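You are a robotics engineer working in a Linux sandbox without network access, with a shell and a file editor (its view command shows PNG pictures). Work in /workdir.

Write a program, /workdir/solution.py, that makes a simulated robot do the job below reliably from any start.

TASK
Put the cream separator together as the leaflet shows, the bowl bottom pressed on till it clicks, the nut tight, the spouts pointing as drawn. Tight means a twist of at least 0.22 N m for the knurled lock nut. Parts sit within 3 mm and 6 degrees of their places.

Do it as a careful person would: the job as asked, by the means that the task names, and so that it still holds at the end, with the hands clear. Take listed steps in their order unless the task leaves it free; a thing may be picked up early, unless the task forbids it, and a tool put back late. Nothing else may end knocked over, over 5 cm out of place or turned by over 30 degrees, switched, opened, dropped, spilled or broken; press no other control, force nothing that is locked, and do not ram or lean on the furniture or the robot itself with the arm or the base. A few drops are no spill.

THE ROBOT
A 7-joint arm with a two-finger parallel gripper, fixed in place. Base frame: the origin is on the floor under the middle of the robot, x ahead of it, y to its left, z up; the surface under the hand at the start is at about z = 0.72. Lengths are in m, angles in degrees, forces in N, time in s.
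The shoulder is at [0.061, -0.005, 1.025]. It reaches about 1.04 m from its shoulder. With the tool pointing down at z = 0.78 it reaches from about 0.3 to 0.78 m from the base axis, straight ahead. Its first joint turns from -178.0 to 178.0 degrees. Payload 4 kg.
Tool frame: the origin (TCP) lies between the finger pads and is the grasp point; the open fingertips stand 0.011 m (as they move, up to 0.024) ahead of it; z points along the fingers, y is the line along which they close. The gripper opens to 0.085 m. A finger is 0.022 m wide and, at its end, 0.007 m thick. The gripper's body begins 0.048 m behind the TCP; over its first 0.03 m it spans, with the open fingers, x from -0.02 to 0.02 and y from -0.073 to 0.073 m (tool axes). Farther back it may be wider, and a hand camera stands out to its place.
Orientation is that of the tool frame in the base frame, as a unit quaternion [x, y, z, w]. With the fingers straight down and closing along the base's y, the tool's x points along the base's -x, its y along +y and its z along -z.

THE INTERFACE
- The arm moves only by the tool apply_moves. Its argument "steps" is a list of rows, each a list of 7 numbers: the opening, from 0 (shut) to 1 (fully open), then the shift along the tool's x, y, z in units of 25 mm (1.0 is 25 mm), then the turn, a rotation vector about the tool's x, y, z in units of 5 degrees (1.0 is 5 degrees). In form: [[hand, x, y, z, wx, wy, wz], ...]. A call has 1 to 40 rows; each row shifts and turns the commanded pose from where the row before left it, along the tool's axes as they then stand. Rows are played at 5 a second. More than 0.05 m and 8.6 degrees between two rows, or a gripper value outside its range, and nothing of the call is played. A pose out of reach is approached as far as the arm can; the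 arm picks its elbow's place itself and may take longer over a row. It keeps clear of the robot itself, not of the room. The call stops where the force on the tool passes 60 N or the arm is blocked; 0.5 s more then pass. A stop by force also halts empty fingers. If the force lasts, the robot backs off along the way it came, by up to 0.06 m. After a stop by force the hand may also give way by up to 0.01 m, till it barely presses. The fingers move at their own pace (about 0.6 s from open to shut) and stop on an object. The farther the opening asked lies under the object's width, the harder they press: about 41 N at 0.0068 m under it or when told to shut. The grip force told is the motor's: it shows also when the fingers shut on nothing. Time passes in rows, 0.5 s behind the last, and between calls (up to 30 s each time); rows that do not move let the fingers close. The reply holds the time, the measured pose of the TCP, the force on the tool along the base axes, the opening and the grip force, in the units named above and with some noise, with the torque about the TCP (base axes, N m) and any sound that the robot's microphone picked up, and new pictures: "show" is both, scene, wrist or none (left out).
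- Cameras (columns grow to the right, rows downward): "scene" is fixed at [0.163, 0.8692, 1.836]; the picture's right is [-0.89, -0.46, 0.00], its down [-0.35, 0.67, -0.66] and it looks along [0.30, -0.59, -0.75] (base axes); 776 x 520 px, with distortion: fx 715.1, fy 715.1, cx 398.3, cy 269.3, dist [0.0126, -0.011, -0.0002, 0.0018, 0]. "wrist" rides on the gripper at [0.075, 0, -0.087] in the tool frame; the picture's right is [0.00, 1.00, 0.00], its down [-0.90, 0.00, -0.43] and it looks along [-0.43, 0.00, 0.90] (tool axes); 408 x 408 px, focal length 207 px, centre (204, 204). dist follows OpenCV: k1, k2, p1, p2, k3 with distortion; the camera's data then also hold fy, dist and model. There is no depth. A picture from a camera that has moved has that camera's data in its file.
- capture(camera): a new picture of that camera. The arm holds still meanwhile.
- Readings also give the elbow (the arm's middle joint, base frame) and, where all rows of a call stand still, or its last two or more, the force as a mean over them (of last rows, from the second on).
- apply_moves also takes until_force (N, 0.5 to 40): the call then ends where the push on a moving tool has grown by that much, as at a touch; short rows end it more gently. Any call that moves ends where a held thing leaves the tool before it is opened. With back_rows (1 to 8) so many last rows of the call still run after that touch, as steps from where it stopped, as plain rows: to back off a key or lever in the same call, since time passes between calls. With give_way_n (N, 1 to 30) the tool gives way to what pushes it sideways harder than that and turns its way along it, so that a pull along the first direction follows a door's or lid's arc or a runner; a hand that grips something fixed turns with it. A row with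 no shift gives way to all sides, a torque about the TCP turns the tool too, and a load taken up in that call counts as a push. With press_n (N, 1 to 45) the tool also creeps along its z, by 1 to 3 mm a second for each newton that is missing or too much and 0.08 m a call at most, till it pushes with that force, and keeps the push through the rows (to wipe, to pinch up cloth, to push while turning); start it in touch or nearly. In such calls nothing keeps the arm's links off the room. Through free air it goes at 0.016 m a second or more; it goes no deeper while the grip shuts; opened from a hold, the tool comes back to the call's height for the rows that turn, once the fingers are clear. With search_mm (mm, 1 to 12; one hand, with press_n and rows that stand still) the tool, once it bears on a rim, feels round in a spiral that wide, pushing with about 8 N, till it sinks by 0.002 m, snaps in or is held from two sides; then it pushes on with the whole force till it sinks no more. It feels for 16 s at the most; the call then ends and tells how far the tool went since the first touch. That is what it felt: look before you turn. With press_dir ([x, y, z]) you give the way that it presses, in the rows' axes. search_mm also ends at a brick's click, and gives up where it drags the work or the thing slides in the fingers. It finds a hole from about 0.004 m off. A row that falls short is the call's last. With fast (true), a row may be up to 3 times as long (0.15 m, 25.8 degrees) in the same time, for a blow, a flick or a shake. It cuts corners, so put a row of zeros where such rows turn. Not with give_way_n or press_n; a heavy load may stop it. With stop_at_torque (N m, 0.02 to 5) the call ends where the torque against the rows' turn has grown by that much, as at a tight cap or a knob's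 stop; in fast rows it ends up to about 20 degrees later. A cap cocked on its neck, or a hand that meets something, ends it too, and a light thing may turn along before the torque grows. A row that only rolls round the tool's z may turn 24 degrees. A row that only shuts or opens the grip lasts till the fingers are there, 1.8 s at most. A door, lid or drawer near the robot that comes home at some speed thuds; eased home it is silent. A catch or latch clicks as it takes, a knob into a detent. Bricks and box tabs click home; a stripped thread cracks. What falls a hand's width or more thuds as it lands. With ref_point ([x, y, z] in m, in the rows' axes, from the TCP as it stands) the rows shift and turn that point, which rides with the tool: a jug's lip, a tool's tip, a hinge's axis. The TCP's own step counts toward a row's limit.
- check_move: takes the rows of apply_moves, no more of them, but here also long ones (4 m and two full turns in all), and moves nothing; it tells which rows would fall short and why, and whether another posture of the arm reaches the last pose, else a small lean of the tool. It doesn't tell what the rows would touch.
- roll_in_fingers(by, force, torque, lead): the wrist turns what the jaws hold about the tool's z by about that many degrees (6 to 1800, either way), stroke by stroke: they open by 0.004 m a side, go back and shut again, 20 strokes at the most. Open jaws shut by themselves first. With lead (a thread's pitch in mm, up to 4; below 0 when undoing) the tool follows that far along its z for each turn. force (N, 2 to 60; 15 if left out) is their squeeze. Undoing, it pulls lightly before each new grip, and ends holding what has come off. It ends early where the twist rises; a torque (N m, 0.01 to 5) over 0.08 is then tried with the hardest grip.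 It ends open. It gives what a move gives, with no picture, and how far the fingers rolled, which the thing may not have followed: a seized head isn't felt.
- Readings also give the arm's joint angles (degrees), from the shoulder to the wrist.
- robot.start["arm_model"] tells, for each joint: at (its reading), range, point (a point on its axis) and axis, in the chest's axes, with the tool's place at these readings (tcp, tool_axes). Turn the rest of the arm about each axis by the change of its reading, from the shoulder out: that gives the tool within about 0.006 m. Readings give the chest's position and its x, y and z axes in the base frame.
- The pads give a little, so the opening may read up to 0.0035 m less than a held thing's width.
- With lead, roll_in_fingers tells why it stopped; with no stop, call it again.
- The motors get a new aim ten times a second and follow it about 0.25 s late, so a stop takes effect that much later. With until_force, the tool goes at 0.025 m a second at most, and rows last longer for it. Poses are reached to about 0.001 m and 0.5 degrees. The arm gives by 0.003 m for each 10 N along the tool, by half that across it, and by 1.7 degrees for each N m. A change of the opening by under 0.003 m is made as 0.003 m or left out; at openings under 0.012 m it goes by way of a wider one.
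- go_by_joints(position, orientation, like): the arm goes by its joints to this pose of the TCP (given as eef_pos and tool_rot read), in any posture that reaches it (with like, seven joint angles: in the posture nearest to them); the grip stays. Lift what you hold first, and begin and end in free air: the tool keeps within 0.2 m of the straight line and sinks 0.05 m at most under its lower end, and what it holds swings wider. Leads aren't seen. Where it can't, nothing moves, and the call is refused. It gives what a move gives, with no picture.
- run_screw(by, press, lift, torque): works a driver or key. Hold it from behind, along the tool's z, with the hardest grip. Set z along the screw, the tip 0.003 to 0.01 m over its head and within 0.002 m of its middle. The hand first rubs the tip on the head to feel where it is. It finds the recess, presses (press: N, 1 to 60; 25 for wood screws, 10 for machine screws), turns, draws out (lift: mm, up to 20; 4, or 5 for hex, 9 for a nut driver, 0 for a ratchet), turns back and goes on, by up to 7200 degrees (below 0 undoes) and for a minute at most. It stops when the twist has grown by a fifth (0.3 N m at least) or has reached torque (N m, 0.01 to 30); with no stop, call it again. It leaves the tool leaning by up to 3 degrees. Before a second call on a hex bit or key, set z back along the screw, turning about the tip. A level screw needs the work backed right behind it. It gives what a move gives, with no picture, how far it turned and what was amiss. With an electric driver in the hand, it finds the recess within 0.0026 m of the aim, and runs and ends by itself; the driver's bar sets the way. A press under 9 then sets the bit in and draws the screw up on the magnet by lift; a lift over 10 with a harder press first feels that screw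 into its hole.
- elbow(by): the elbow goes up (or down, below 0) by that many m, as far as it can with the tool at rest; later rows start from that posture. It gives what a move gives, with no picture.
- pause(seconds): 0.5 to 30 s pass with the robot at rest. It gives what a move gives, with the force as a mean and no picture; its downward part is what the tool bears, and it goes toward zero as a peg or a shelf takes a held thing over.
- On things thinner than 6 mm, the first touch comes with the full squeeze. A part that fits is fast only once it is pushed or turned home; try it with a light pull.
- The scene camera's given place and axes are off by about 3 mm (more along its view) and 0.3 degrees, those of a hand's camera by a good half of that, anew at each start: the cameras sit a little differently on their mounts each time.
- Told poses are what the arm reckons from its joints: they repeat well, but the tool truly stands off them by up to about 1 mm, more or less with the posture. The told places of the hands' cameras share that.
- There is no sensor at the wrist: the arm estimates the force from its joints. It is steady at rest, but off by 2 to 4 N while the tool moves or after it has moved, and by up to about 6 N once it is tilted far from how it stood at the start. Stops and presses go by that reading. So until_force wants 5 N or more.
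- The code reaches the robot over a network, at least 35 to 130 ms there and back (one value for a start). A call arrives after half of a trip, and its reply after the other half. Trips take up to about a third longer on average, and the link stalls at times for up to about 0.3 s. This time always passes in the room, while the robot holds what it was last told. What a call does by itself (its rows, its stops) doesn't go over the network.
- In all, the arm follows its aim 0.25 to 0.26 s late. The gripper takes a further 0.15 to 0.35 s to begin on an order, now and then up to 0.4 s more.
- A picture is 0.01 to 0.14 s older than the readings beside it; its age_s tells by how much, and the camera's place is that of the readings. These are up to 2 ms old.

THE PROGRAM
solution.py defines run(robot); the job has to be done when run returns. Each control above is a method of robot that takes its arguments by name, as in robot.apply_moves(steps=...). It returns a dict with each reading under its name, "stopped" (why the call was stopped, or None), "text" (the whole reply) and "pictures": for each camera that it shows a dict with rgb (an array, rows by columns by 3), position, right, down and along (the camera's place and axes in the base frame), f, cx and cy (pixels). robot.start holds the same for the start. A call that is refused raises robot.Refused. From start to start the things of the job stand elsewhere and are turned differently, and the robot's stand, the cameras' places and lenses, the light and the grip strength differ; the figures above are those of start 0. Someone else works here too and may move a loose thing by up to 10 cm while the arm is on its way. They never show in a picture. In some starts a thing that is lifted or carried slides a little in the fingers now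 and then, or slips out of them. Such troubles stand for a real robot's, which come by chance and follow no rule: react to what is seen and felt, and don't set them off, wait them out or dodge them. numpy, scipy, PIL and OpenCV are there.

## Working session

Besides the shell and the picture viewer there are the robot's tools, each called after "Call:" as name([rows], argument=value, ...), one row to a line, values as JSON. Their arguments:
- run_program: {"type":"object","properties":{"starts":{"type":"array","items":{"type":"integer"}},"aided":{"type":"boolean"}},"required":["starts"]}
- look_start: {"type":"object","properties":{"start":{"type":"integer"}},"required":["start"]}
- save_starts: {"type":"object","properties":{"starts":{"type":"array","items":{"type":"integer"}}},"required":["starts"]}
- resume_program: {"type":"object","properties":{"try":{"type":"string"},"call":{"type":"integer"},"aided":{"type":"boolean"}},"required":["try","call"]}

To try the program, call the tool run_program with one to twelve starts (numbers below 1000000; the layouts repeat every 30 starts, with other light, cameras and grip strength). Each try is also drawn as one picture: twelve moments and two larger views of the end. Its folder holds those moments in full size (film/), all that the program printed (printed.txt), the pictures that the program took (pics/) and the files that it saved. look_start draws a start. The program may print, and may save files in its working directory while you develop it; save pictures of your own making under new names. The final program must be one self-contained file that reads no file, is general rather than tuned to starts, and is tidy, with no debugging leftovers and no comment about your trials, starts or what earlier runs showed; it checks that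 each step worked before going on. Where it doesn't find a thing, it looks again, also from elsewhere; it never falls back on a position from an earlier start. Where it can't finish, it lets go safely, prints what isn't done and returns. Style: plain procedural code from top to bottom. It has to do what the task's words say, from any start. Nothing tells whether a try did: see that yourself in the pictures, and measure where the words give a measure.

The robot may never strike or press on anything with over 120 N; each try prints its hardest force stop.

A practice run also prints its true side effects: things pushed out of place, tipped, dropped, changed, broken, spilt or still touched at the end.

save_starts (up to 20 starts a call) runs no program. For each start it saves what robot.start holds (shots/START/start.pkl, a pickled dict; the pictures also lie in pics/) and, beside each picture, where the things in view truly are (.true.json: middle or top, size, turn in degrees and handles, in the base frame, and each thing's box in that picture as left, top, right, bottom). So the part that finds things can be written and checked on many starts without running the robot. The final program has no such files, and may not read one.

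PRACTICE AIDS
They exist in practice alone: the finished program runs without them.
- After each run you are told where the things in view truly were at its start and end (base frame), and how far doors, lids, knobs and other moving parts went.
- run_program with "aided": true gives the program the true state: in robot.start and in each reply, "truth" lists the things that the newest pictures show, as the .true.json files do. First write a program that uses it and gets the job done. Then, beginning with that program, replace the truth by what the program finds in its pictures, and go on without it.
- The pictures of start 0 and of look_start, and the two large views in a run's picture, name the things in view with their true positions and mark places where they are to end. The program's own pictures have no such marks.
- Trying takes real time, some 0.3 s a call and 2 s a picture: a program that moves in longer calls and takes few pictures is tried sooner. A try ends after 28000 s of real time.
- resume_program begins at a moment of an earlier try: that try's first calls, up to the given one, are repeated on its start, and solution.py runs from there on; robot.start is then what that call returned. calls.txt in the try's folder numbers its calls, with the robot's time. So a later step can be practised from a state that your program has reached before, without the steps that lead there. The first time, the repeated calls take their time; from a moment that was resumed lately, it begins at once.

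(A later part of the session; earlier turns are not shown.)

```bash
cd /workdir/dev; cat src/f_arm.py
```

```text
def arm_at(angles):
    """The tool's pose at these joint angles, and a point on each joint's axis with that axis."""
    model = STATE["robot"].start["arm_model"]
    frame, points, axes = pose(STATE["reading"]["chest position"]), [], []
    for angle, at, point, axis in zip(angles, model["at"], np.array(model["point"]), np.array(model["axis"])):
        points.append(apply(frame, point))
        axes.append(frame[:3, :3] @ axis)
        turn = rot(axis / np.linalg.norm(axis) * np.radians(angle - at))
        frame = frame @ pose(point - turn @ point, turn)
    return frame @ pose(model["tcp"], np.transpose(model["tool_axes"])), np.array(points), np.array(axes)


def joints_for(target):
    """Joint angles that reach this pose with the elbow up, or None."""
    reach = np.linalg.norm(apply(target, -WRIST * UP) - SHOULDER)
    if not 0.27 < reach < 0.722:
        return None
    angles = np.array([bearing(target), 35, 0, 75, 0, 65, wrap(heading(target @ DOWN) - bearing(target))])
    for _ in range(40):
        frame, points, axes = arm_at(angles)
        error = np.r_[target[:3, 3] - frame[:3, 3], 0.3 * rotvec(target[:3, :3] @ frame[:3, :3].T)]
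        if np.linalg.norm(error) < 3e-4:
            angles = wrap(angles)
            low, high = np.transpose(STATE["robot"].start["arm_model"]["range"])
            return angles if (angles > low + 4).all() and (angles < high - 4).all() else None
        slope = np.r_[np.cross(axes, frame[:3, 3] - points).T, 0.3 * axes.T] * [1, 1, 0, 1, 1, 1, 1]
        step = np.degrees(slope.T @ np.linalg.solve(slope @ slope.T + 1e-4 * np.eye(6), error))
        angles = angles + step * min(1, 25 / abs(step).max())
    return None


def bearing(frame):
    """The direction in which the shoulder sees this place."""
    return np.degrees(np.arctan2(frame[1, 3] - SHOULDER[1], frame[0, 3] - SHOULDER[0]))


def hand_over(place, tilt=0, turn=0):
    """The tool at this place with the camera on its outer side, leaning outward and turned by so much."""
    return pose(place, rot_z(bearing(pose(place))) @ rot([0, -np.radians(tilt), 0]) @ rot_z(turn)) @ DOWN


def in_reach(frame):
    """The same pose, drawn in towards the shoulder or pushed out from it as far as the arm needs."""
    outward = rot_z(bearing(frame))[:, 0]
    for shift in sorted(np.arange(-0.3, 0.15, 0.02), key=abs):
        if joints_for(shifted(frame, outward * shift)) is not None:
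            return shifted(frame, outward * shift)
    return None


def hand_balls(width):
    """Balls (x, y, z, radius) in the tool frame that fill the fingers, the gripper, its camera and the wrist."""
    tip, gap = fingertip(width) / MM, width / 2 / MM
    finger = [(x, gap + 3.7, tip - back, 4) for x in (-7.5, 0, 7.5) for back in (3.7, 11, 19)]
    finger += [(x, gap + 8, tip - 30, 8) for x in (-4, 4)]
    finger += [(0, gap + 19, tip - 46, 14), (0, 0.55 * gap + 36, tip - 65, 14), (0, 50, -82, 18)]
    body = [(0, 0, -88, 38), (0, 0, -125, 42), (80, 0, -97, 34), (45, 0, -128, 30)]
    body += [(0, 0, z, 48) for z in (-170, -210, -250, -290)]
    return np.array(finger + [(x, -y, z, r) for x, y, z, r in finger] + body) * MM


def part_balls(name, grip):
    """Small balls in the tool frame around a part that the hand holds."""
    rings = [circle(radius, height, 16) + [x, 0, 0] for x, radius, low, high in PARTS[name]["bulk"]
             for height in (low, (low + high) / 2, high)]
    points = apply(grip, np.vstack([np.zeros(3), *rings]) * MM)
    return np.c_[points, np.full(len(points), MM)]


def room_around(centres, radii, skip=()):
    """How near each of these sets of balls comes to the table, the leaflet, the wall and the things."""
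    gap = np.where(radii > 0.01, centres[..., 2] - TABLE - TRAY, 1.0)
    for thing in STATE["things"] + STATE["racks"]:
        if thing["frame"] is not None and not any(thing is other for other in skip):
            x, y, z = np.moveaxis(apply(inverse(thing["frame"]), centres), 2, 0) / MM
            for offset, radius, low, high in PARTS[thing["name"]]["bulk"]:
                out, over = np.hypot(x - offset, y) - radius, np.maximum(low - z, z - high)
                distance = np.hypot(np.maximum(out, 0), np.maximum(over, 0)) + np.minimum(np.maximum(out, over), 0)
                gap = np.minimum(gap, distance * MM)
    if STATE["leaflet"] is not None:
        width, back, up = SHEET
        x, y, z = np.moveaxis(apply(inverse(STATE["leaflet"]), centres), 2, 0)
        gap = np.minimum(gap, np.max([(z * back - x * up) / np.hypot(back, up), abs(y) - width / 2, z - up], 0) - 0.008)
        front, right, _ = np.moveaxis(apply(inverse(STATE["table"]), centres), 2, 0)
        beside = np.minimum(front - WINDOW[0], WINDOW[1] - front)
        gap = np.minimum(gap, np.minimum(WALL - right, np.maximum(CURTAINS - right, beside)))
    return (gap - radii).min(1)


def clearance(tools, balls, skip=()):
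    """The room around these balls in the tool frame at each of these poses of the tool."""
    tools = np.asarray(tools)
    return room_around(np.einsum("pij,nj->pni", tools[:, :3, :3], balls[:, :3]) + tools[:, None, :3, 3],
                       balls[:, 3], skip)


def hand_clearance(tools, width=None):
    """The room around the hand and what it holds at each of these poses."""
    balls, held = hand_balls(width or STATE["reading"]["width"]), STATE["held"]
    if held:
        balls = np.vstack([balls, part_balls(held["name"], STATE["grip"])])
    return clearance(tools, balls, [held])


def forearm_clearance(postures):
    joints = np.array([arm_at(angles)[1] for angles in postures])
    return room_around(np.linspace(joints[:, 3], joints[:, 5], 7, axis=1), np.full(7, 0.055))


def reachable(targets):
    """Whether the arm reaches all these poses in much the same posture, with its forearm clear."""
    postures = []
    for target in targets:
        postures.append(joints_for(target))
        if postures[-1] is None or forearm_clearance(postures[-1:])[0] < 0.005:
            return False
    return np.ptp(postures, axis=0).max() < 60


def call(control, **arguments):
    """Uses one of the robot's controls and keeps its reading; a refusal counts as a stop."""
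    try:
        STATE["reading"] = getattr(STATE["robot"], control)(**arguments)
    except STATE["robot"].Refused as refusal:
        STATE["reading"] = dict(STATE["reading"], stopped=f"refused: {refusal}", heard=None)
    STATE["sounds"] += STATE["reading"].get("heard") or ""
    STATE["pinching"] &= "left the tool" not in (STATE["reading"]["stopped"] or "")
    return STATE["reading"]


def tool():
    return pose(STATE["reading"]["eef_pos"], Rotation.from_quat(STATE["reading"]["tool_rot"]).as_matrix())


def still(rows):
    return [[STATE["opening"], 0, 0, 0, 0, 0, 0]] * rows


def look():
    reading = call("apply_moves", steps=still(1), show="wrist")
    return make_view(reading["pictures"]["wrist"], tool(), reading["width"])


def set_opening(width):
    opening = float(np.clip(width / SPAN, 0, 1))
    if opening != STATE["opening"]:
        STATE.update(opening=opening, pinching=False)
        call("apply_moves", steps=still(2))


def move(target, pace=0.03, **options):
    """Goes straight to this pose in rows of at most this length; tells why it was stopped, or None."""
    for _ in range(2):
        start = STATE["aim"]
        way, turn = target[:3, 3] - start[:3, 3], rotvec(start[:3, :3].T @ target[:3, :3])
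        count = int(min(max(np.linalg.norm(way) / pace, np.degrees(np.linalg.norm(turn)) / 6), 39)) + 1
        rows = [[STATE["opening"], *(way @ start[:3, :3] @ rot(turn * i / count) / count / 0.025),
                 *(np.degrees(turn) / count / 5)] for i in range(count)]
        stopped = call("apply_moves", steps=np.array(rows).tolist(), **options)["stopped"]
        share = np.clip((tool() - start)[:3, 3] @ way / (way @ way + 1e-12), 0, 1) if stopped else 1
        STATE["aim"] = pose(start[:3, 3] + share * way, start[:3, :3] @ rot(share * turn))
        if np.linalg.norm((tool() - STATE["aim"])[:3, 3]) < 0.004:
            break
        STATE["aim"] = tool()
        if stopped:
            break
    return stopped


def rise(by, pace=0.03, **options):
    return move(shifted(STATE["aim"], UP * by), pace, **options)


def step_aside():
    """Goes sideways by the least that leaves the way up free, as from under a spout."""
    column = np.outer(np.arange(0, 0.2, 0.02), UP)
    for far in np.arange(0, 0.15, 0.02):
        ways = circle(far, 0, 12 if far else 1)
        rooms = [hand_clearance([shifted(tool(), step) for step in [*np.linspace(0, way, 8), *(way + column)]])
                 for way in ways]
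        for room, way in sorted(zip(rooms, ways), key=lambda option: -option[0][4:].min()):
            if room.min() > min(room[0], 0.01) - 0.004 and (not far or reachable([shifted(tool(), way)])):
                return move(shifted(tool(), way), 0.008, until_force=7) if far else None
    return None


def back_off():
    """Goes up till the hand, with what it holds or else wide open, is clear of everything."""
    step_aside()
    heights = np.arange(0.04, 0.2, 0.01)
    room = hand_clearance([shifted(tool(), UP * height) for height in heights], None if STATE["held"] else SPAN)
    return rise(heights[np.argmax(room >= min(0.012, room.max()))], 0.02)


def feel(control, **arguments):
    """Uses a control that finds its own way, and goes on from where it ends."""
    reading = call(control, **arguments)
    STATE["aim"] = tool()
    return reading


def swing(target, angles):
    """Goes by the joints to this pose and posture, in stages if the robot refuses the whole way at once."""
    for stages in (1, 8):
        postures = np.linspace(STATE["reading"]["joint angles"], angles, stages + 1)[1:]
        for stop, posture in zip([arm_at(posture)[0] for posture in postures[:-1]] + [target], postures):
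            orientation = Rotation.from_matrix(stop[:3, :3]).as_quat()
            stopped = call("go_by_joints", position=stop[:3, 3].tolist(), orientation=orientation.tolist(),
                           like=posture.tolist())["stopped"]
            STATE["aim"] = tool() if stopped else stop
            if stopped:
                break
        if not stopped or "refused" not in stopped:
            break
    return stopped


def way_to(target, upright):
    """Poses and postures on the lowest clear way to the target, with the hand upright halfway if asked; or None."""
    start, ways = tool(), []
    for height in (0, 0.9, 0.96, 1.02, 1.08, 1.14, 1.2)[upright:]:
        leave, come = ([in_reach(at_height(end, height))] * bool(height > end[2, 3] + 0.01) for end in (start, target))
        halfway = [in_reach(hand_over([*(start + target)[:2, 3] / 2, height]))] if upright else []
        stops = leave + halfway + come + [target]
        angles = [None if stop is None else joints_for(stop) for stop in stops]
        if all(a is not None for a in angles):
            legs = zip([STATE["reading"]["joint angles"]] + angles, angles)
            postures = np.vstack([np.linspace(a, b, 30) for a, b in legs])
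            path = np.array([arm_at(posture)[0] for posture in postures])
            room = np.minimum(hand_clearance(path), forearm_clearance(postures))
            near_ends = [room[i] + 0.1 * np.linalg.norm(path[:, :2, 3] - path[i, :2, 3], axis=1) for i in (0, -1)]
            ways.append(((room - np.minimum(np.min(near_ends, 0), 0.025)).min(), list(zip(stops, angles))))
            if ways[-1][0] > -0.003:
                break
    return max([(-0.015, None), *ways], key=lambda way: way[0])[1]


def travel(target):
    """Goes to a pose in free air; tells why it did not get there, or None."""
    if target is None or hand_clearance([target])[0] < -0.002:
        return "there is no room for the hand"
    for upright in (False, True):
        way = way_to(target, upright)
        trouble = None if way else "refused: there is no clear way"
        for stop, angles in way or []:
            trouble = trouble or swing(stop, angles)
        if trouble is None or "refused" not in trouble:
            break
    return trouble
```

```bash
cd /workdir/dev; cat src/h_look.py
```

```text
def cover_for(thing):
    """The other things near this one, which may hide some of it."""
    return [(other["name"], other["frame"]) for other in STATE["things"]
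            if other is not thing and other["frame"] is not None and apart(other["frame"], thing["frame"]) < 0.15]


def look_from(place, tilt=0):
    """A picture with the hand at this place, or as far over it as it needs for room."""
    for extra in np.arange(0, 0.25, 0.03):
        target = in_reach(hand_over(place + UP * extra, tilt))
        if target is not None and hand_clearance([target])[0] > 0.025 and reachable([target]):
            return [look()] if travel(target) is None else []
    return []


def look_around(place, height):
    """Pictures of a place from four sides."""
    views = []
    for out, left, tilt in ((-0.13, 0, 20), (-0.04, -0.1, 10), (0.04, 0, 0), (-0.04, 0.1, 10)):
        views += look_from([*place[:2], height] + rot_z(bearing(pose(place))) @ [out, left, 0], tilt)
    return views


def sweep(shift=0.0):
    """Pictures of the whole table, in two rows from its right to its left."""
    views = []
    for front, right, tilt in ((0.15, -0.13, 0), (0.15, -0.38, 0), (-0.02, -0.36, 15), (-0.04, -0.1, 15),
                               (-0.04, 0.12, 15), (-0.02, 0.33, 15), (0.15, 0.35, 0), (0.15, 0.11, 0)):
        views += look_from(apply(STATE["table"], np.array([front + shift, right - shift, 0.27])), tilt)
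    return views


def note_racks():
    """Notes the pegs and rails that the parts start on; the grid of pegs has a spare one in its far corner."""
    for thing in STATE["things"]:
        frame, rack = thing["frame"], PARTS[thing["name"]].get("rack")
        if rack and frame is not None and abs(frame[2, 3] - TABLE - rack * MM) < 0.006:
            name = "rails" if thing["name"] == "rubber ring" else "peg"
            STATE["racks"].append(dict(name=name, frame=pose([*frame[:2, 3], TABLE])))
    discs = [thing["frame"] for thing in STATE["things"] if thing["name"] == "cone disc" and thing["frame"] is not None]
    if discs:
        corner = np.min([(inverse(STATE["table"]) @ frame)[:2, 3] for frame in discs], 0)
        STATE["racks"].append(dict(name="peg", frame=STATE["table"] @ pose([*corner, 0])))


def scan_table(views):
    return scan(views, STATE["table"] @ pose([-0.36, -0.63, 0]), (0.63, 1.26, 0.12))


def scan_around(views, place, low, high):
    return scan(views, pose([place[0] - 0.16, place[1] - 0.16, low]), (0.32, 0.32, high - low))


def best_of(found):
    return max([(0.3, None), *found], key=lambda candidate: candidate[0])


def survey():
    """Finds the base, then looks over the table around it and finds the leaflet and the parts."""
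    views, base, ahead = [], None, (pose([0.25, -0.45, TABLE]), (0.6, 0.95, 0.1))
    for x, y in ((0.45, 0.1), (0.45, -0.15), (0.35, 0.35), (0.55, 0.0), (0.35, -0.3)):
        views += look_from([x, y, 1.03], 8)
        if views:
            calibrate(views)
            base = best_of(candidates("base", scan(views, *ahead), (TABLE, TABLE), (0,)))[1]
        if base is not None:
            break
    else:
        return "the base was not found"
    STATE["table"] = pose([*base[:2, 3], TABLE], rot_z(heading(base)))
    scene = make_view(STATE["robot"].start["pictures"]["scene"])
    STATE["leaflet"] = find_leaflet(views + [scene], STATE["table"])
    for shift in (0, 0.06):
        views += sweep(shift)
        calibrate(views)
        frames = find_parts(["base"] + ORDER, scan_table(views))
        STATE["leaflet"] = find_leaflet(views + [scene], STATE["table"])
        if all(frame is not None for frame in frames):
            break
    for thing, frame in zip(STATE["things"], frames):
        thing["frame"] = frame
    base = thing_named("base")["frame"] = base if frames[0] is None else frames[0]
    STATE["table"] = pose([*base[:2, 3], TABLE], rot_z(heading(base)))
    STATE["survey"] = views
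    note_racks()
    return None


def compare(name, guess, views, narrow, wide, cover=()):
    """Fits the part where it is expected and also freely: the better pose, its score, and whether it was expected."""
    near, near_score, _ = fit(name, guess, views, *narrow, 0, cover)
    free, free_score, _ = max((fit(name, guess, views, *np.multiply(wide, scale), 0, cover) for scale in (0.4, 1)),
                              key=lambda result: result[1])
    return (near, near_score, True) if near_score > free_score - 0.07 else (free, free_score, False)


def refit_lying(thing, views, shift, tilt):
    """Fits a thing that lies about; takes it to lie level on the table, a mat or its rack if that fits as well."""
    name, cover, spin = thing["name"], cover_for(thing), 2 * ("mark" in PARTS[thing["name"]])
    frame, score, _ = fit(name, thing["frame"], views, shift, 2, tilt, spin, cover)
    askew = min(lean(frame), 180 - lean(frame))
    if askew < 20:
        guess = levelled(name, frame)
        levels = np.array([TABLE, TABLE + TRAY, TABLE + PARTS[name].get("rack", 0) * MM, seat_of(thing)[2, 3]])
        guess = shifted(guess, UP * min(levels - extent(name, guess)[0], key=abs))
        flat, flat_score, _ = fit(name, guess, views, 1.5, 0.2, 0.2, spin / 2, cover)
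        if flat_score > score - (0.1 if askew < 8 else 0.04):
            frame, score = flat, flat_score
    if score > SEEN:
        thing["frame"] = shifted(frame, UP * max(TABLE - extent(name, frame)[0], 0))
    return score > SEEN


def refit_held(view):
    """Measures where the held part sits in the hand, in which it may have slid or swung."""
    thing = STATE["held"]
    name, expected = thing["name"], view["tool"] @ STATE["grip"]
    frame, score, _ = compare(name, expected, [view], (1, 0.8, 0.4), (3, 6, 8))
    if score < 0.5:
        pads = view["tool"] @ pose(UP * 0.015)
        guesses = [expected @ pose(-UP * slide) for slide in np.arange(0.01, PARTS[name]["height"] / 2 + 0.015, 0.01)]
        guesses += [pads @ pose(axes=rot([0, tip, 0])) @ inverse(pads) @ expected for tip in (-0.5, -0.25, 0.25, 0.5)]
        other, other_score, _ = max((fit(name, guess, [view], 3, 5, 6) for guess in guesses), key=lambda f: f[1])
        if other_score > score + 0.08:
            frame, score = other, other_score
    if score > 0.3:
        thing["frame"], STATE["grip"] = frame, inverse(view["tool"]) @ frame
    else:
        STATE["pinching"] = False
    return score > 0.3


def refit_support(support, view):
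    """Measures the part of the separator that is to take the held one; tells whether it is where it was."""
    cover = [(STATE["held"]["name"], view["tool"] @ STATE["grip"])] + cover_for(support)
    old = pose(support["frame"][:3, 3], rot_z(heading(support["frame"])))
    frame, score, _ = fit(support["name"], old, [view], 2, 0.2, 0.1, support["name"] == "base", cover)
    if score < SEEN or apart(frame, old) > 0.0025:
        return False
    support["frame"] = shifted(frame, (old - frame)[:3, 3] * [0.5, 0.5, 0])
    return True


def find_tower():
    """Looks for the separator from all sides, and moves all its parts along if it has been moved."""
    mark = [thing for thing in tower() if PARTS[thing["name"]]["radius"] > 0.05][-1]
    name, old = mark["name"], mark["frame"]
    views = []
    for height in (0.14, 0.22):
        views += look_around(old[:3, 3], tower_top() + height)
        box = scan_around(views, old[:3, 3], old[2, 3], old[2, 3] + PARTS[name]["height"] + 0.01)
        frame = best_of(candidates(name, box, (old[2, 3], old[2, 3]), (0,)))[1]
        if frame is not None:
            turn = wrap(heading(frame) - heading(old)) * ("mark" in PARTS[name])
            here, there = (fit(name, at, views, 0.3, 0.2, 0.1)[1] for at in (frame, old))
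            for thing in tower() if apart(frame, old) > 0.002 and here > there else []:
                thing["frame"] = pose([*frame[:2, 3], 0], rot_z(turn)) @ pose([*-old[:2, 3], 0]) @ thing["frame"]
            return True
    return False


def rubber_share(ring, frame, views):
    """The share of a ring at this pose that the views show in the colour of rubber."""
    colours = colours_at(apply(frame, circle(28, 2, 36) * MM), views, cover_for(ring))
    return likeness(colours, "rubber").sum() / max(len(colours), 1)


def sits_at(thing, seat, views):
    """Whether the views show the part in this seat; notes where they show it."""
    name, thing["frame"] = thing["name"], seat
    frame, score, expected = compare(name, seat, views, (1, 1, 0.5), (3, 5, 6), cover_for(thing))
    close = apart(frame, seat) < 0.0028 and (frame - seat)[2, 3] < 0.003 and lean(frame) * PARTS[name]["radius"] < 0.13
    seated = score > SEEN and (expected or close) and (name != "rubber ring" or rubber_share(thing, seat, views) > 0.65)
    thing["frame"] = pose([*frame[:2, 3], seat[2, 3]], rot_z(heading(seat))) if seated else frame
    return seated


def lying_among(thing, box, rests, others):
    """Merits and poses of the matches for the part in the box, any way up among these other things."""
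    known = [(other["name"], other["frame"]) for other in others if other is not thing and other["frame"] is not None]
    slant = max(grip["slant"] for grip in GRIPS[thing["name"]])
    leans = [range(0, 49, 12), range(60, 109, 12), range(120, 181, 12)]
    leans = leans[:1 if thing["name"] == "rubber ring" else 3 if slant > 90 else 2]
    return [match for tilts in leans for match in candidates(thing["name"], box, rests, tilts, known)]


def lying_around(thing, place):
    """The matches for the part on the table around this place; others there that were shifted are found anew."""
    views = STATE["search"] = look_around(place, 0.93)
    box, rests = scan_around(views, place, TABLE, TABLE + 0.14), (TABLE, TABLE + 0.033)
    stayed, gone = [], []
    for other in STATE["things"]:
        near = not other["done"] and other["frame"] is not None and apart(other["frame"], pose(place)) < 0.12
        unseen = near and fit(other["name"], other["frame"], views, 2, 2, 3, 0, cover_for(other))[1] < SEEN
        (gone if unseen else stayed).append(other)
    matches = lying_among(thing, box, rests, stayed)
    for other in gone:
        merit, frame = best_of(lying_among(other, box, rests, stayed))
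        if merit > CERTAIN and all(own < merit for own, at in matches if apart(at, frame) < 0.015):
            other["frame"] = frame
            matches = [match for match in matches if apart(match[1], frame) > 0.015]
    return matches


def hanging(ring, views):
    """The matches for the ring around the tube, where it may hang over the rim of the bowl bottom to any side."""
    guesses = [seat_of(ring) @ pose(axes=rot_z(side)) @ pose([off, 0, MM], rot([0, 30 * off, 0]))
               for side in range(0, 360, 30) for off in (0.006, 0.013)]
    fits = [fit(ring["name"], guess, views, 2, 1, 3, 0, cover_for(ring)) for guess in guesses]
    return [(score * rubber_share(ring, frame, views), frame) for frame, score, _ in fits]


def lying_on_tower(thing):
    """The matches for the part in its seat, or askew over it; a disc must not be the one below."""
    name, seat = thing["name"], seat_of(thing)
    top = max(tower_top(), seat[2, 3])
    views = look_around(seat[:3, 3], top + PARTS[name]["height"] + 0.04)
    depths = (0, NUT_TRAVEL, NUT_TRAVEL / 2) if name == "lock nut" else (0,)
    if any(sits_at(thing, shifted(seat, -UP * depth * MM), views) for depth in depths):
        own, below = (fit(name, shifted(seat, UP * height * MM), views, 1, 0.1, 0.3, 0, cover_for(thing))[1]
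                      for height in (1, 1 - DISC_STEP))
        if "disc" in name and below > own:
            return []
        match = tint_match(name, thing["frame"], views, True)
        thing["seated"] = match > CERTAIN and name != "bowl bottom"
        if match > CERTAIN:
            return [(1.0, thing["frame"])]
    low = seat[2, 3] - (0.011 if name == "rubber ring" else 0.003)
    box = scan_around(views, seat[:3, 3], low - 0.003, top + PARTS[name]["height"] + 0.03)
    matches = lying_among(thing, box, (low, top), [])
    if name == "rubber ring":
        return hanging(thing, views) + [match for match in matches if apart(match[1], seat) > 0.022]
    return matches


def right_way_up(name, frame, last):
    """Tells the nut's like faces apart by how it lay last, the float's by its knob and a disc's by its hole."""
    if name == "lock nut" and frame[:3, 2] @ (UP if last is None else last[:3, 2]) < 0:
        return turned_over(name, frame)
    if name == "float" and abs(frame[2, 2]) > 0.8:
        upright = frame if frame[2, 2] > 0 else turned_over(name, frame)
        upright, _, knob = fit(name, upright, look_around(frame[:3, 3], frame[2, 3] + 0.08), 2, 3, 3)
        return upright if knob > 0.13 else turned_over(name, upright)
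    if name == "cone disc":
        views = look_around(frame[:3, 3], frame[2, 3] + 0.1)
        same, other = (fit(name, guess, views, 1, 1, 2) for guess in (frame, frame @ pose(UP * 1.8 * MM) @ DOWN))
        return other[0] if other[2] > same[2] + 0.15 else frame
    return frame


def find_again(thing):
    """Looks for a part on the separator if it was lost there, around where it was last, then all over the table.

    The separator is measured anew first, unless the part may hide it.
    """
    last, found = thing["frame"], []
    thing.update(frame=None, seated=False)
    set_opening(SPAN)
    at_tower = last is not None and apart(last, seat_of(thing)) < 0.1
    if not at_tower or PARTS[thing["name"]]["radius"] < 0.05:
        find_tower()
    if at_tower:
        found += lying_on_tower(thing)
        thing["frame"] = None
    if last is not None and best_of(found)[0] < CERTAIN:
        found += lying_around(thing, last[:3, 3])
    for shift in (0.03, -0.03):
        if best_of(found)[0] < CERTAIN:
            hints = lying_among(thing, scan_table(sweep(shift)), (TABLE, TABLE + 0.033), STATE["things"])
            for _ in range(4):
                hint = max([(0, None), *hints], key=lambda match: match[0])[1]
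                if hint is not None and best_of(found)[0] < CERTAIN:
                    found += lying_around(thing, hint[:3, 3])
                    hints = [match for match in hints if apart(match[1], hint) > 0.08]
    frame = best_of(found)[1]
    thing["frame"] = frame if frame is None or thing["seated"] else right_way_up(thing["name"], frame, last)
    if frame is not None and not on_tower(thing):
        refit_lying(thing, STATE["search"], 2, 3)
    return frame is not None
```

```bash
cd /workdir/dev; cat slips.py; cat off.py; cat res.py; cat drop.py; cat towerdrop.py; ls /workdir; ls /workdir/runs 2>/dev/null | tail -20
```

```text
"""slips.py RUNS..: each loss of a held part, with the grip it had"""
from rd import *
for run in sys.argv[1:]:
  for d in sorted(glob.glob(f'/workdir/runs/{int(run):03d}_start*')):
    try: L=pickle.load(open(d+'/log.pkl','rb'))
    except: continue
    g='';n=0;prev=None;w=None
    for e in L:
        if e[0]=='say' and e[1].startswith('plan_grip'): g=e[1].split(' cpu')[0][10:]
        if e[0]=='call':
            r=e[4]
            if (r['stopped'] and 'left the tool' in r['stopped']) or 'thud' in (r.get('heard') or ''):
                print(d[-11:],e[1],e[2][:5],g,'| w',round(prev['width']*1000,1),round(prev['gripper_force']),'z',r['eef_pos'][2],r.get('heard'),(r['stopped'] or '')[:12])
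            prev=r
        if e[0]=='say' and ('not in the hand' in e[1] or 'missed it' in e[1]) and e[1].split()[0]=='put': print(d[-11:],'  ',g,'|',e[1][:60])
"""offline helper: restore(run,start,what,index) loads the logged STATE"""
from rd import *
class _R: pass
def restore(run,s,what='take',name=None,k=0):
    d,L=rlog(run,s);W,R=views_of(d,L)
    es=[e for e in L if e[0]=='enter' and e[1]==what and name in(None,e[2])];e=es[k]
    STATE.update(pickle.loads(e[4]));r=_R();r.start=R[min(R)];STATE.update(search=[],pinching=False,robot=r,reading=[x[4] for x in L if x[0]=="call" and x[1]<=e[3]][-1])
    first=[x[3] for x in L if x[0]=='enter' and x[1]=='mount']
    ns=[n for n in R if R[n].get('pictures') and n>0 and n<=(first[0] if first else 999)]
    STATE['survey']=[W[n] for n in ns]
    return d,L,W,R,e[3]
"""res.py RUN START CALL experiment.py : builds solution.py that resumes with the STATE last logged at or before CALL"""
import sys,base64,subprocess,pickle
run,s,n,ex=int(sys.argv[1]),sys.argv[2],int(sys.argv[3]),sys.argv[4]
d=f'/workdir/runs/{run:03d}_start{s}';L=pickle.load(open(d+'/log.pkl','rb'))
e=[e for e in L if e[0]=='enter' and e[3]<=n][-1];print('state from',e[1:4])
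am=[e for e in L if e[0]=='call'][0][4].get('arm_model')
open('_res.py','w').write(f'''
import base64
def resume(robot):
    prepare_parts();STATE.update(_pk.loads(base64.b64decode({base64.b64encode(e[4])!r})))
    robot.start.setdefault('arm_model',{am!r})
    STATE.update(robot=robot,reading=robot.start,survey=[],search=[],pinching=False);_N[0]={n}
    if {e[3]!=n}: STATE['aim']=tool();STATE['opening']={[x for x in L if x[0]=='call' and x[1]<=n and 'steps' in x[3]][-1][3]['steps'][-1][0]}
    _L.append(('call',{n},'start',{{}},_slim(robot.start)))
'''+open(ex).read())
subprocess.run(['./build.sh','hook.py','_res.py'])


# ---- practice only: lets go of some parts on their way ----
_D={}
_carry=carry_over_seat;_travel=travel
def carry_over_seat(thing):
    if not _D:
        rng=_D['rng']=np.random.default_rng(int(abs(STATE['table'][0,3]*1e7+STATE['table'][1,3]*1e6))+SEED)
        _D['names']=list(rng.choice(NAMES,COUNT,replace=False));print('drops:',*_D['names'],sep=' / ')
    _D['now']=thing['name'] in _D['names'] and (thing['name']!='cone disc' or _D['rng'].random()<0.4)
    try: return _carry(thing)
    finally: _D['now']=False
def travel(target):
    if not _D.get('now') or target is None or not STATE['held']: return _travel(target)
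    way=way_to(target,False)
    if not way: return _travel(target)
    _D['now']=False;_D['names'].remove(STATE['held']['name'])
    pts=[tool()]+[s for s,_ in way];k=int(np.argmax([apart(a,b) for a,b in zip(pts,pts[1:])]))
    for s,a in way[:k]: swing(s,a)
    f=_D['rng'].uniform(0.05,0.85);a0=np.array(STATE['reading']['joint angles']);mid=a0+(way[k][1]-a0)*f
    swing(arm_at(mid)[0],mid)
    v=(arm_at(mid+(way[k][1]-a0)*0.02)[0]-arm_at(mid)[0])[:3,3];v=tool()[:3,:3].T@v/np.linalg.norm(v)*_D['rng'].uniform(0.1,0.45)
    op=min((STATE['jaws']['width']+_D['rng'].uniform(2,8))*MM/SPAN,1)
    feel('apply_moves',steps=[[op,*v.tolist(),0,0,0]]*4);_say('dropped',STATE['held']['name'],'->',_f(tool()@STATE['grip']))
    call('apply_moves',steps=[[op,0,0,0,0,0,0]]*3)
    call('apply_moves',steps=still(3))
    return 'the held thing left the tool (practice)'
SEED=0;COUNT=4
NAMES=["bowl bottom","rubber ring","cone disc","top disc","bowl hood","lock nut","skim milk spout","cream spout","float chamber","float","milk tank","tap pin"]


# ---- practice only: lets go of some parts on the last stretch to their seats ----
_R={}
_lower=lower
def lower(thing):
    if not _R:
        rng=_R['rng']=np.random.default_rng(int(abs(STATE['table'][0,3]*1e7+STATE['table'][1,3]*1e6))+SEED)
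        _R['names']=list(rng.choice(NAMES,COUNT,replace=False));print('drops:',*_R['names'],sep=' / ')
    rng=_R['rng']
    if thing['name'] not in _R['names'] or thing['name']=='cone disc' and rng.random()<0.6 and len(tower())<8: return _lower(thing)
    _R['names'].remove(thing['name'])
    a,b=STATE['aim'],hand_for(at_height(seat_of(thing)@STATE['turn'],tower_top()+0.016));f=rng.uniform(0,0.9)
    move(shifted(a,(b-a)[:3,3]*f));_say('dropped',thing['name'],'->',_f(tool()@STATE['grip']),round(f,2))
    op=min((STATE['jaws']['width']+rng.uniform(3,8))*MM/SPAN,1)
    call('apply_moves',steps=[[op,0,0,0,0,0,0]]*4);call('apply_moves',steps=still(3))
    return 'dropped (practice)'
_one=one_go
def one_go(thing):
    thing['n']=thing.get('n',0)+1
    if thing['n']>7: _pk.dump(_L,open('log.pkl','wb'));look_from([*seat_of(thing)[:2,3]-[0.1,0],1.1]);_R['stop']=True;return None
    return _one(thing)
_ks=keep_spouts
def keep_spouts(): return 'gave up' if _R.get('stop') else _ks()
SEED=0;COUNT=3
NAMES=["bowl bottom","rubber ring","cone disc","top disc","bowl hood","lock nut","skim milk spout","cream spout","float chamber","float","milk tank","tap pin"]
dev
pics
runs
shots
solution.py
start0
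040_start3
040_start4
040_start5
040_start7
040_start8
041_start0
041_start3
041_start4
041_start5
041_start7
041_start8
042_start3
043_start0
043_start1
043_start2
043_start3
043_start4
043_start5
043_start7
043_start8
```

```bash
cd /workdir/dev; cat src/e_find.py
```

```text
def likeness(rgb, tint):
    """From 0 to 1, how well these colours pass for the tint."""
    shade = np.log(rgb + 0.02)
    shade = np.stack([shade[..., 0] - shade[..., 1], shade[..., 2] - shade[..., 1], shade.max(-1)], -1)
    return np.exp(-(((shade - np.clip(shade, *TINTS[tint])) / [0.08, 0.1, 0.25]) ** 2).sum(-1))


def colours_at(points, views, cover):
    """The colours that the views show at those of these points that nothing hides."""
    colours = [np.zeros((0, 3))]
    for view in views:
        free = in_sight(view, points)
        for name, frame in cover:
            free &= ~behind_part(name, frame, points, camera(view)[:3, 3])
        colours.append(sample(view["rgb"], project(view, points)[None])[0][free])
    return np.vstack(colours)


def tint_match(name, frame, views, anyhow):
    """How well the part's colours agree with the views; only its main one counts if it may lie anyhow."""
    match, least = 1.0, 0.25 if anyhow else 0.4
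    for radius, height, tint in PARTS[name]["tints"]:
        if tint == PARTS[name]["tints"][0][2] or not anyhow:
            points = apply(frame, circle(radius, height + 0.5, 24) * MM)
            colours = [colours_at(points, [view], [] if anyhow else [(name, frame)]) for view in views]
            like = max((likeness(np.median(some, 0), tint) for some in colours if len(some) > 3), default=0.67)
            match *= least + (1 - least) * like
    return match


def turned_to_mark(name, frame, views, cover=()):
    """Turns a part that is not round about its axis till its lines and its mark agree with the views.

    Gives the pose and how clearly the lines show.
    """
    part = PARTS[name]
    mark = np.linspace(*part["mark"][:2], 9) * MM
    merits = []
    for angle in np.arange(0, 360, 1.5):
        turned = frame @ pose(axes=rot_z(angle))
        colours = colours_at(apply(turned, mark), views, [(name, frame)])
        match = (likeness(colours, part["mark"][2]).sum() + 1) / (len(colours) + 4)
        found, seen = np.full(len(part["lines"]), 0.2), np.full(len(part["lines"]), 4.0)
        for view in views:
            profile = edge_profiles(name, turned, view, np.arange(-2.0, 2.1), cover, lines_only=True)
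            if profile:
                line, strength = profile["edge"] - len(part["rims"]), profile["strength"].max(1)
                np.add.at(found, line, strength / (strength + FAINT))
                np.add.at(seen, line, 1)
        clear = 1 / np.mean(seen / found)
        merits.append((clear * (0.3 + match), angle, clear))
    _, angle, clear = max(merits)
    return fit(name, frame @ pose(axes=rot_z(angle)), views, 1, 1, 1, 1, cover)[0], clear


def scan(views, corner, size):
    """What the views show in each cell of a box: its colour, and a quadratic form that tells edges by direction."""
    rows, columns, layers = np.int32(np.array(size) / CELL)
    flat = np.dstack([*np.meshgrid(np.arange(rows), np.arange(columns), indexing="ij"), np.zeros((rows, columns))])
    images = []
    for view in views:
        field = ((view["dx"] + 1j * view["dy"]) ** 2).sum(2)
        field /= abs(field) + (1.5 * FAINT) ** 2
        images.append(cv2.GaussianBlur(np.dstack([field.real, field.imag]), (0, 0), 0.7))
    edges, rgb = np.zeros((layers, rows, columns, 6), np.float32), np.zeros((layers, rows, columns, 3), np.float16)
    for layer in range(layers):
        points, cells = apply(corner, (flat.reshape(-1, 3) + UP * layer) * CELL), np.zeros((rows * columns, 10))
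        for view, image in zip(views, images):
            local = apply(inverse(camera(view)), points)
            shown = np.nonzero((abs(local[:, :2]) < local[:, 2:]).all(1) & (local[:, 2] > 0.05))[0]
            shown = shown[in_sight(view, points[shown])]
            local, (column, row) = local[shown], np.int32(np.rint(project(view, points[shown]))).T
            cosine, sine = image[row, column].T[..., None]
            to_box = (inverse(corner) @ camera(view))[:3, :3].T
            a, b = (to_box[i] - local[:, i:i + 1] / local[:, 2:] * to_box[2] for i in (0, 1))
            form = (cosine * (paired(b, b) - paired(a, a)) - sine * (paired(a, b) + paired(b, a)))
            form *= 2 / (a * a + b * b).sum(1, keepdims=True)
            weight = (local * local).sum(1, keepdims=True) ** -2.5
            cells[shown] += weight * np.c_[form, view["rgb"][row, column], np.ones(len(shown))]
        edges[layer], rgb[layer] = np.split((cells[:, :9] / (cells[:, 9:] + 20)).reshape(rows, columns, 9), [6], 2)
    return dict(corner=corner, views=views, edges=edges, rgb=rgb)


def paired(a, b):
    return a[..., [0, 1, 2, 0, 0, 1]] * b[..., [0, 1, 2, 1, 2, 2]]


def leanings(tilts):
    """Orientations that lean by these angles to all sides."""
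    return [rot_z(side) @ rot([0, np.radians(tilt), 0]) @ rot_z(-side) for tilt in tilts
            for side in np.linspace(0, 360, max(round(38 * np.sin(np.radians(tilt))), 1), endpoint=False)]


def outline_from_above(name, turn):
    """Points in mm on the first two rims of a part turned so, and on its flanks if it lies; their directions."""
    part = PARTS[name]
    rims = [circle(*part["rims"][0], 20), circle(*part["rims"][1], 10)]
    points = np.vstack(rims) @ turn.T
    along = np.vstack([np.cross(UP, rim) / np.hypot(*rim[0, :2]) for rim in rims]) @ turn.T
    for radius, low, high in part.get("walls", []) if abs(turn[2, 2]) < 0.6 else []:
        flank = np.cross(UP, turn[:, 2]) / np.hypot(*turn[:2, 2]) * radius
        axis = np.outer(np.arange(low, high, 5), turn[:, 2])
        points = np.vstack([points, axis + flank, axis - flank])
        along = np.vstack([along, np.tile(turn[:, 2], (2 * len(axis), 1))])
    return points, along


def likely_poses(name, box, rests, tilts, count):
    """The poses in the box, resting between these heights, at which edges and colour are most like the part's."""
    part = PARTS[name]
    low, high = (int((height - box["corner"][2, 3]) / CELL + 0.5) for height in rests)

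    def around(cells, point):
        x, y, z = np.int32(np.rint(point / CELL))
        z = np.clip(z, -low, len(cells) - high - 1)
        return cells[low + z:high + z + 1], (-x, -y)

    tinted = np.array([np.float32(likeness(np.float32(layer), part["tints"][0][2])) for layer in box["rgb"]])
    spots = np.vstack([circle(radius, height, 6) for radius, height, tint in part["tints"]
                       if tint == part["tints"][0][2]])
    frames, merits, layers = [], [], []
    for turn in leanings(tilts):
        foot = -np.array([*middle(name, pose(axes=turn))[:2], extent(name, pose(axes=turn))[0]])
        points, along = outline_from_above(name, turn)
        edges = colour = 0
        for point, way in zip(points, along):
            cells, shift = around(box["edges"], foot + point * MM)
            edges += np.roll(cells @ np.float32(paired(way, way) * [1, 1, 1, 2, 2, 2]), shift, (1, 2))
        for point in spots @ turn.T:
            colour += np.roll(*around(tinted, foot + point * MM), (1, 2))
        merit = (edges / len(along) + 0.05) * (0.3 + 0.7 * np.minimum(1.3 * colour / len(spots), 1))
        frames.append(pose(foot, turn))
        merits.append(merit.max(0))
        layers.append(np.uint8(merit.argmax(0)))
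    merit, best = np.max(merits, 0), np.argmax(merits, 0)
    peaks = sorted(zip(*np.nonzero(merit == maximum_filter(merit, 7))), key=lambda cell: -merit[cell])[:count]
    return [box["corner"] @ shifted(frames[best[cell]], np.array([*cell, low + int(layers[best[cell]][cell])]) * CELL)
            for cell in peaks]


def candidates(name, box, rests, tilts, known=None):
    """Poses at which the box may hold this part, each with a merit from 0 to 1.

    With a list of the things whose places are known, the part may lie anyhow between them.
    """
    found, anyhow = [], known is not None
    for guess in likely_poses(name, box, rests, tilts, 20 if anyhow else 14 if PARTS[name]["radius"] < 0.04 else 6):
        if any(np.linalg.norm((middle(name, guess) - middle(*other))[:2]) < 0.7 * PARTS[other[0]]["radius"]
               for other in known or []):
            continue
        cover = [other for other in known or [] if apart(other[1], guess) < 0.16]
        showing = [view for view in box["views"] if in_sight(view, apply(guess, PARTS[name]["points"])).mean() > 0.3]
        showing = sorted(showing, key=lambda view: apart(camera(view), guess))[:4]
        starts = [(guess, 6), (levelled(name, guess), 2) if abs(guess[2, 2]) > 0.94 else (guess, 12)]
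        frame, score, inner = max((fit(name, start, showing, 3, 3, tilt, 0, cover) for start, tilt in starts),
                                  key=lambda result: result[1])
        match = tint_match(name, frame, showing if anyhow else showing[:3], anyhow)
        if anyhow and score * match > 0.2:
            frame, score, inner = max((frame, score, inner), fit(name, frame, showing, 2, 2, 8, 0, cover),
                                      key=lambda result: result[1])
            shown = sum(in_sight(view, apply(frame, PARTS[name]["points"])).mean() for view in showing)
            match *= min(shown / 2, 1) * (1.25 if lean(frame) < 25 and inner > 0.12 else 1)
        if anyhow and name == "rubber ring":
            within = colours_at(apply(frame, circle(20, 2, 24) * MM), showing, [])
            match *= 1 - likeness(within, "red").sum() / (2 * len(within) + 1)
        if "mark" in PARTS[name] and score * match > 0.25:
            frame = turned_to_mark(name, frame, showing, cover)[0]
            score = fit(name, frame, showing, 1, 1, 1, 1, cover)[1]
        if any(inside(other, apply(inverse(at) @ frame, PARTS[name]["points"])).mean() > 0.2 for other, at in cover):
            continue
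        lowest = extent(name, frame)[0]
        astray = max(abs(lowest - np.clip(lowest, *rests)) - 0.005, 0)
        found.append((score * match * np.exp(-(astray / 0.005) ** 2), frame))
    return [(merit, frame) for merit, frame in found if merit > 0.25]


def find_parts(names, box):
    """Shares out the round things in the box among these parts; gives each one's pose, or None."""
    places, entries = [], []
    for name in dict.fromkeys(names):
        rests = TABLE + np.array(PARTS[name]["rests"]) * MM
        tilts = (0,) if PARTS[name]["rests"][0] else (0, 9, 18)
        entries += [(merit, name, frame) for merit, frame in candidates(name, box, rests, tilts)]
    for merit, name, frame in sorted(entries, key=lambda entry: -entry[0]):
        for place in places:
            first, (_, there) = next(iter(place.items()))
            if apart(frame, there) < 0.9 * max(PARTS[name]["radius"], PARTS[first]["radius"]):
                place.setdefault(name, (merit, frame))
                break
        else:
            places.append({name: (merit, frame)})
    merits = np.array([[place.get(name, [0])[0] for place in places] + [0.01] * len(names) for name in names])
    chosen = linear_sum_assignment(merits, maximize=True)[1]
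    return [places[i][name][1] if i < len(places) else None for name, i in zip(names, chosen)]


def find_leaflet(views, base):
    """The middle of the leaflet's lower edge, with x to its back, from where white paper borders on darker things."""
    width, back, up = SHEET
    corners = np.array([(0, -width / 2, 0), (0, width / 2, 0), (back, width / 2, up), (back, -width / 2, up)])
    sides = list(zip(corners, np.roll(corners, -1, 0)))
    outline = np.vstack([np.linspace(a, b, 12)[1:-1] for a, b in sides])
    inward = np.repeat([corners.mean(0) - (a + b) / 2 for a, b in sides], 10, 0)
    inward /= np.linalg.norm(inward, axis=1, keepdims=True)
    papers = []
    for view in views:
        paper = cv2.morphologyEx(cv2.blur(view["rgb"].min(2), (3, 3)), cv2.MORPH_CLOSE, np.ones((7, 7)))
        paper[int(len(paper) * (1 if view["tool"] is None else 0.56)):] = np.nan
        paper[0] = paper[-1] = paper[:, 0] = paper[:, -1] = np.nan
        papers.append(paper)

    def contrast(trials, points):
        turned = np.exp(1j * (trials[:, 2:] + np.pi)) * (points[:, 0] + 1j * points[:, 1])
        local = np.dstack([turned.real + trials[:, :1], turned.imag + trials[:, 1:2], 0 * turned.real + points[:, 2]])
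        merit = 0
        for view, paper in zip(views, papers):
            inner, outer = np.split(sample(paper, project(view, apply(base, local))), 2, 1)
            merit += np.nansum(np.clip(inner - outer, -0.12, 0.12) * inner, 1) * (3 if view["tool"] is None else 1)
        return merit

    random = np.random.default_rng(0)
    trials = random.uniform([-0.45, -0.5, -0.6], [-0.1, 0.5, 0.6], (20000, 3))
    for band in (0.025, 0.015, 0.01, 0.006, 0.004):
        points = np.vstack([outline + band * inward, outline - band * inward])
        best = trials[np.argsort(-np.concatenate([contrast(some, points) for some in np.array_split(trials, 10)]))[:60]]
        trials = np.vstack([best, best.repeat(40, 0) + random.normal(size=(2400, 3)) * band / 2 * [1, 1, 4]])
    return base @ pose([*best[0, :2], 0], rot_z(180 + np.degrees(best[0, 2])))
```

```bash
cd /workdir/dev; python3 slips.py 19 20 21 22 23 24 25 26 27 28 38 2>&1 | cut -c1-150 | grep -v "|.*put" | head -70
```

```text
/019_start8 283 go_by top disc -> (-1.3,-1.1,36.3)l10.0h40 | w 21.9 41 z 0.9237 thud the held thi
/019_start8 431 apply float chamber -> (-9.2,-52.2,39.5)l0.0h170 | w 2.7 37 z 0.8358 None stopped in r
/019_start9 462 go_by tap pin -> (0.0,0.0,102.4)l0.0h-130 | w 20.0 36 z 1.1412 thud the held thi
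/019_start9 481 go_by tap pin -> (0.0,0.0,102.4)l0.0h-130 | w 85.1 0 z 0.9899 thud, thud 
021_start22 395 go_by float -> w56 d6 (0.0,0.0,22.9)l10.0h70 | w 55.6 44 z 0.877 None the held thi
022_start14 30 apply bowl bottom -> w15.4 d12 (0.2,0.1,46.8)l10.0h40 | w 15.6 35 z 0.8445 None stopped in r
022_start14 400 apply float chamber -> w4 d11 (-0.0,53.0,39.5)l0.0h0 | w 4.4 35 z 0.7967 None stopped in r
022_start15 313 apply lock nut -> w32 d4.5 (0.9,0.3,26.1)l10.0h-160 | w 31.7 0 z 0.8159 None stopped in r
022_start15 334 apply lock nut -> w32 d1 (-1.3,0.8,29.6)l10.0h-30 | w 32.4 27 z 0.8202 None stopped in r
022_start16 277 go_by lock nut -> w32 d-1 (-3.2,8.7,29.9)l30.0h-70 | w 31.5 56 z 0.9061 thud the held thi
022_start16 301 go_by lock nut -> w32 d4.5 (-0.0,-0.0,26.0)l0.0h40 | w 31.5 56 z 0.9084 thud the held thi
022_start23 299 apply lock nut -> w32 d1 (-2.1,-2.5,29.8)l20.0h50 | w 32.5 32 z 0.9071 thud 
022_start24 238 go_by top disc -> w22 d5 (-1.7,-1.4,36.3)l0.0h-140 | w 22.0 32 z 0.9237 None the held thi
022_start24 483 go_by float -> w56 d6 (2.1,5.8,22.2)l45.0h-110 | w 55.2 26 z 0.8607 thud the held thi
/027_start0 388 apply float chamber -> w4 d11 (-18.1,-49.8,39.5)l0.0h160 | w 4.4 38 z 0.9756 thud 
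027_start23 32 apply bowl bottom -> w15.4 d12 (0.0,0.0,46.5)l0.0h-160 | w 15.5 36 z 0.9019 thud 
027_start23 438 apply float chamber -> w4 d11 (0.0,-53.0,39.5)l0.0h180 | w 4.3 36 z 0.967 thud 
027_start23 489 apply float -> w56 d6 (0.1,0.1,23.5)l20.0h-140 | w 55.2 31 z 0.9618 thud 
027_start23 575 apply tap pin -> w19 d9 (0.0,0.0,102.4)l0.0h-130 | w 19.5 34 z 1.1241 thud 
027_start24 328 apply skim milk spout -> w4 d8 (34.1,-40.6,86.5)l0.0h-140 | w 4.0 35 z 0.9974 thud, thud 
027_start25 458 apply skim milk spout -> w4 d8 (26.5,-45.9,86.5)l0.0h-150 | w 3.6 40 z 0.9915 thud, thud 
027_start26 54 apply rubber ring -> w6 d4.5 (28.4,-0.0,22.1)l0.0h-90 | w 6.0 52 z 0.7871 None stopped in r
027_start26 208 apply cone disc -> w50 d8 (0.0,0.0,13.9)l0.0h-160 | w 48.8 42 z 0.9607 thud 
027_start26 375 apply cream spout -> w4 d9 (18.1,-49.8,37.5)l0.0h-160 | w 4.4 51 z 0.9359 thud 
027_start27 333 apply bowl hood -> w60 d8 (-0.0,-0.0,26.8)l0.0h30 | w 59.2 44 z 0.9232 thud 
027_start27 645 apply float -> w56 d6 (-0.0,-0.0,22.9)l10.0h-150 | w 55.2 44 z 0.9322 thud 
027_start27 671 go_by float -> w56 d6 (-2.4,-13.5,7.9)l90.0h80 | w 55.6 44 z 0.9491 thud the held thi
027_start27 672 apply float -> w56 d6 (-2.4,-13.5,7.9)l90.0h80 | w 47.2 0 z 0.9497 thud, thud 
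027_start28 34 apply bowl bottom -> w15.4 d12 (0.0,-0.0,46.5)l0.0h180 | w 18.5 0 z 0.902 thud 
027_start29 31 apply bowl bottom -> w15.4 d12 (-0.0,-0.0,46.5)l0.0h-140 | w 15.7 36 z 0.8623 thud 
028_start35 205 apply cone disc -> w50 d8 (0.0,0.0,13.9)l0.0h-160 | w 48.8 41 z 0.7776 None stopped in r
028_start35 433 apply float chamber -> w4 d11 (34.1,40.6,39.5)l0.0h140 | w 4.3 39 z 0.7899 None stopped in r
028_start38 316 go_by cone disc -> w50 d8 (0.0,0.0,13.9)l0.0h-150 | w 49.6 32 z 0.9143 thud the held thi
028_start38 345 apply cone disc -> w50 d-1.5 (-0.0,0.0,23.4)l0.0h120 | w 42.4 2 z 0.7503 None stopped in r
028_start38 406 apply cone disc -> w50 d-1.5 (-0.3,1.5,23.5)l10.0h-80 | w 60.0 0 z 0.7467 None stopped in r
028_start38 634 apply cone disc -> w50 d-1.5 (0.0,1.5,23.5)l10.0h-90 | w 60.4 0 z 0.7475 None stopped in r
028_start40 322 apply skim milk spout -> w4 d8 (9.2,52.2,86.5)l0.0h-10 | w 3.2 44 z 0.8318 None stopped in r
028_start57 347 apply cream spout -> w4 d9 (26.5,-45.9,37.5)l0.0h-150 | w 7.3 0 z 0.8067 None stopped in r
038_start36 436 go_by float -> w56 d6 (0.3,1.7,22.6)l10.0h-100 | w 54.9 41 z 0.8727 thud the held thi
038_start50 28 apply bowl bottom -> w15.4 d12 (-0.0,0.0,46.5)l0.0h170 | w 15.7 30 z 0.8365 None stopped in r
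038_start51 288 apply bowl hood -> w60 d8 (-0.0,0.0,26.8)l0.0h170 | w 59.9 1 z 0.7846 None stopped in r
038_start51 311 go_by bowl hood -> w60 d8 (0.0,0.0,26.8)l0.0h50 | w 59.6 47 z 0.9014 thud the held thi
038_start54 443 go_by float -> w56 d6 (4.7,4.0,22.2)l45.0h-140 | w 55.4 47 z 1.0146 thud the held thi
038_start55 293 go_by lock nut -> w32 d3.5 (0.9,0.5,26.1)l10.0h-150 | w 31.9 43 z 0.9284 thud the held thi
```

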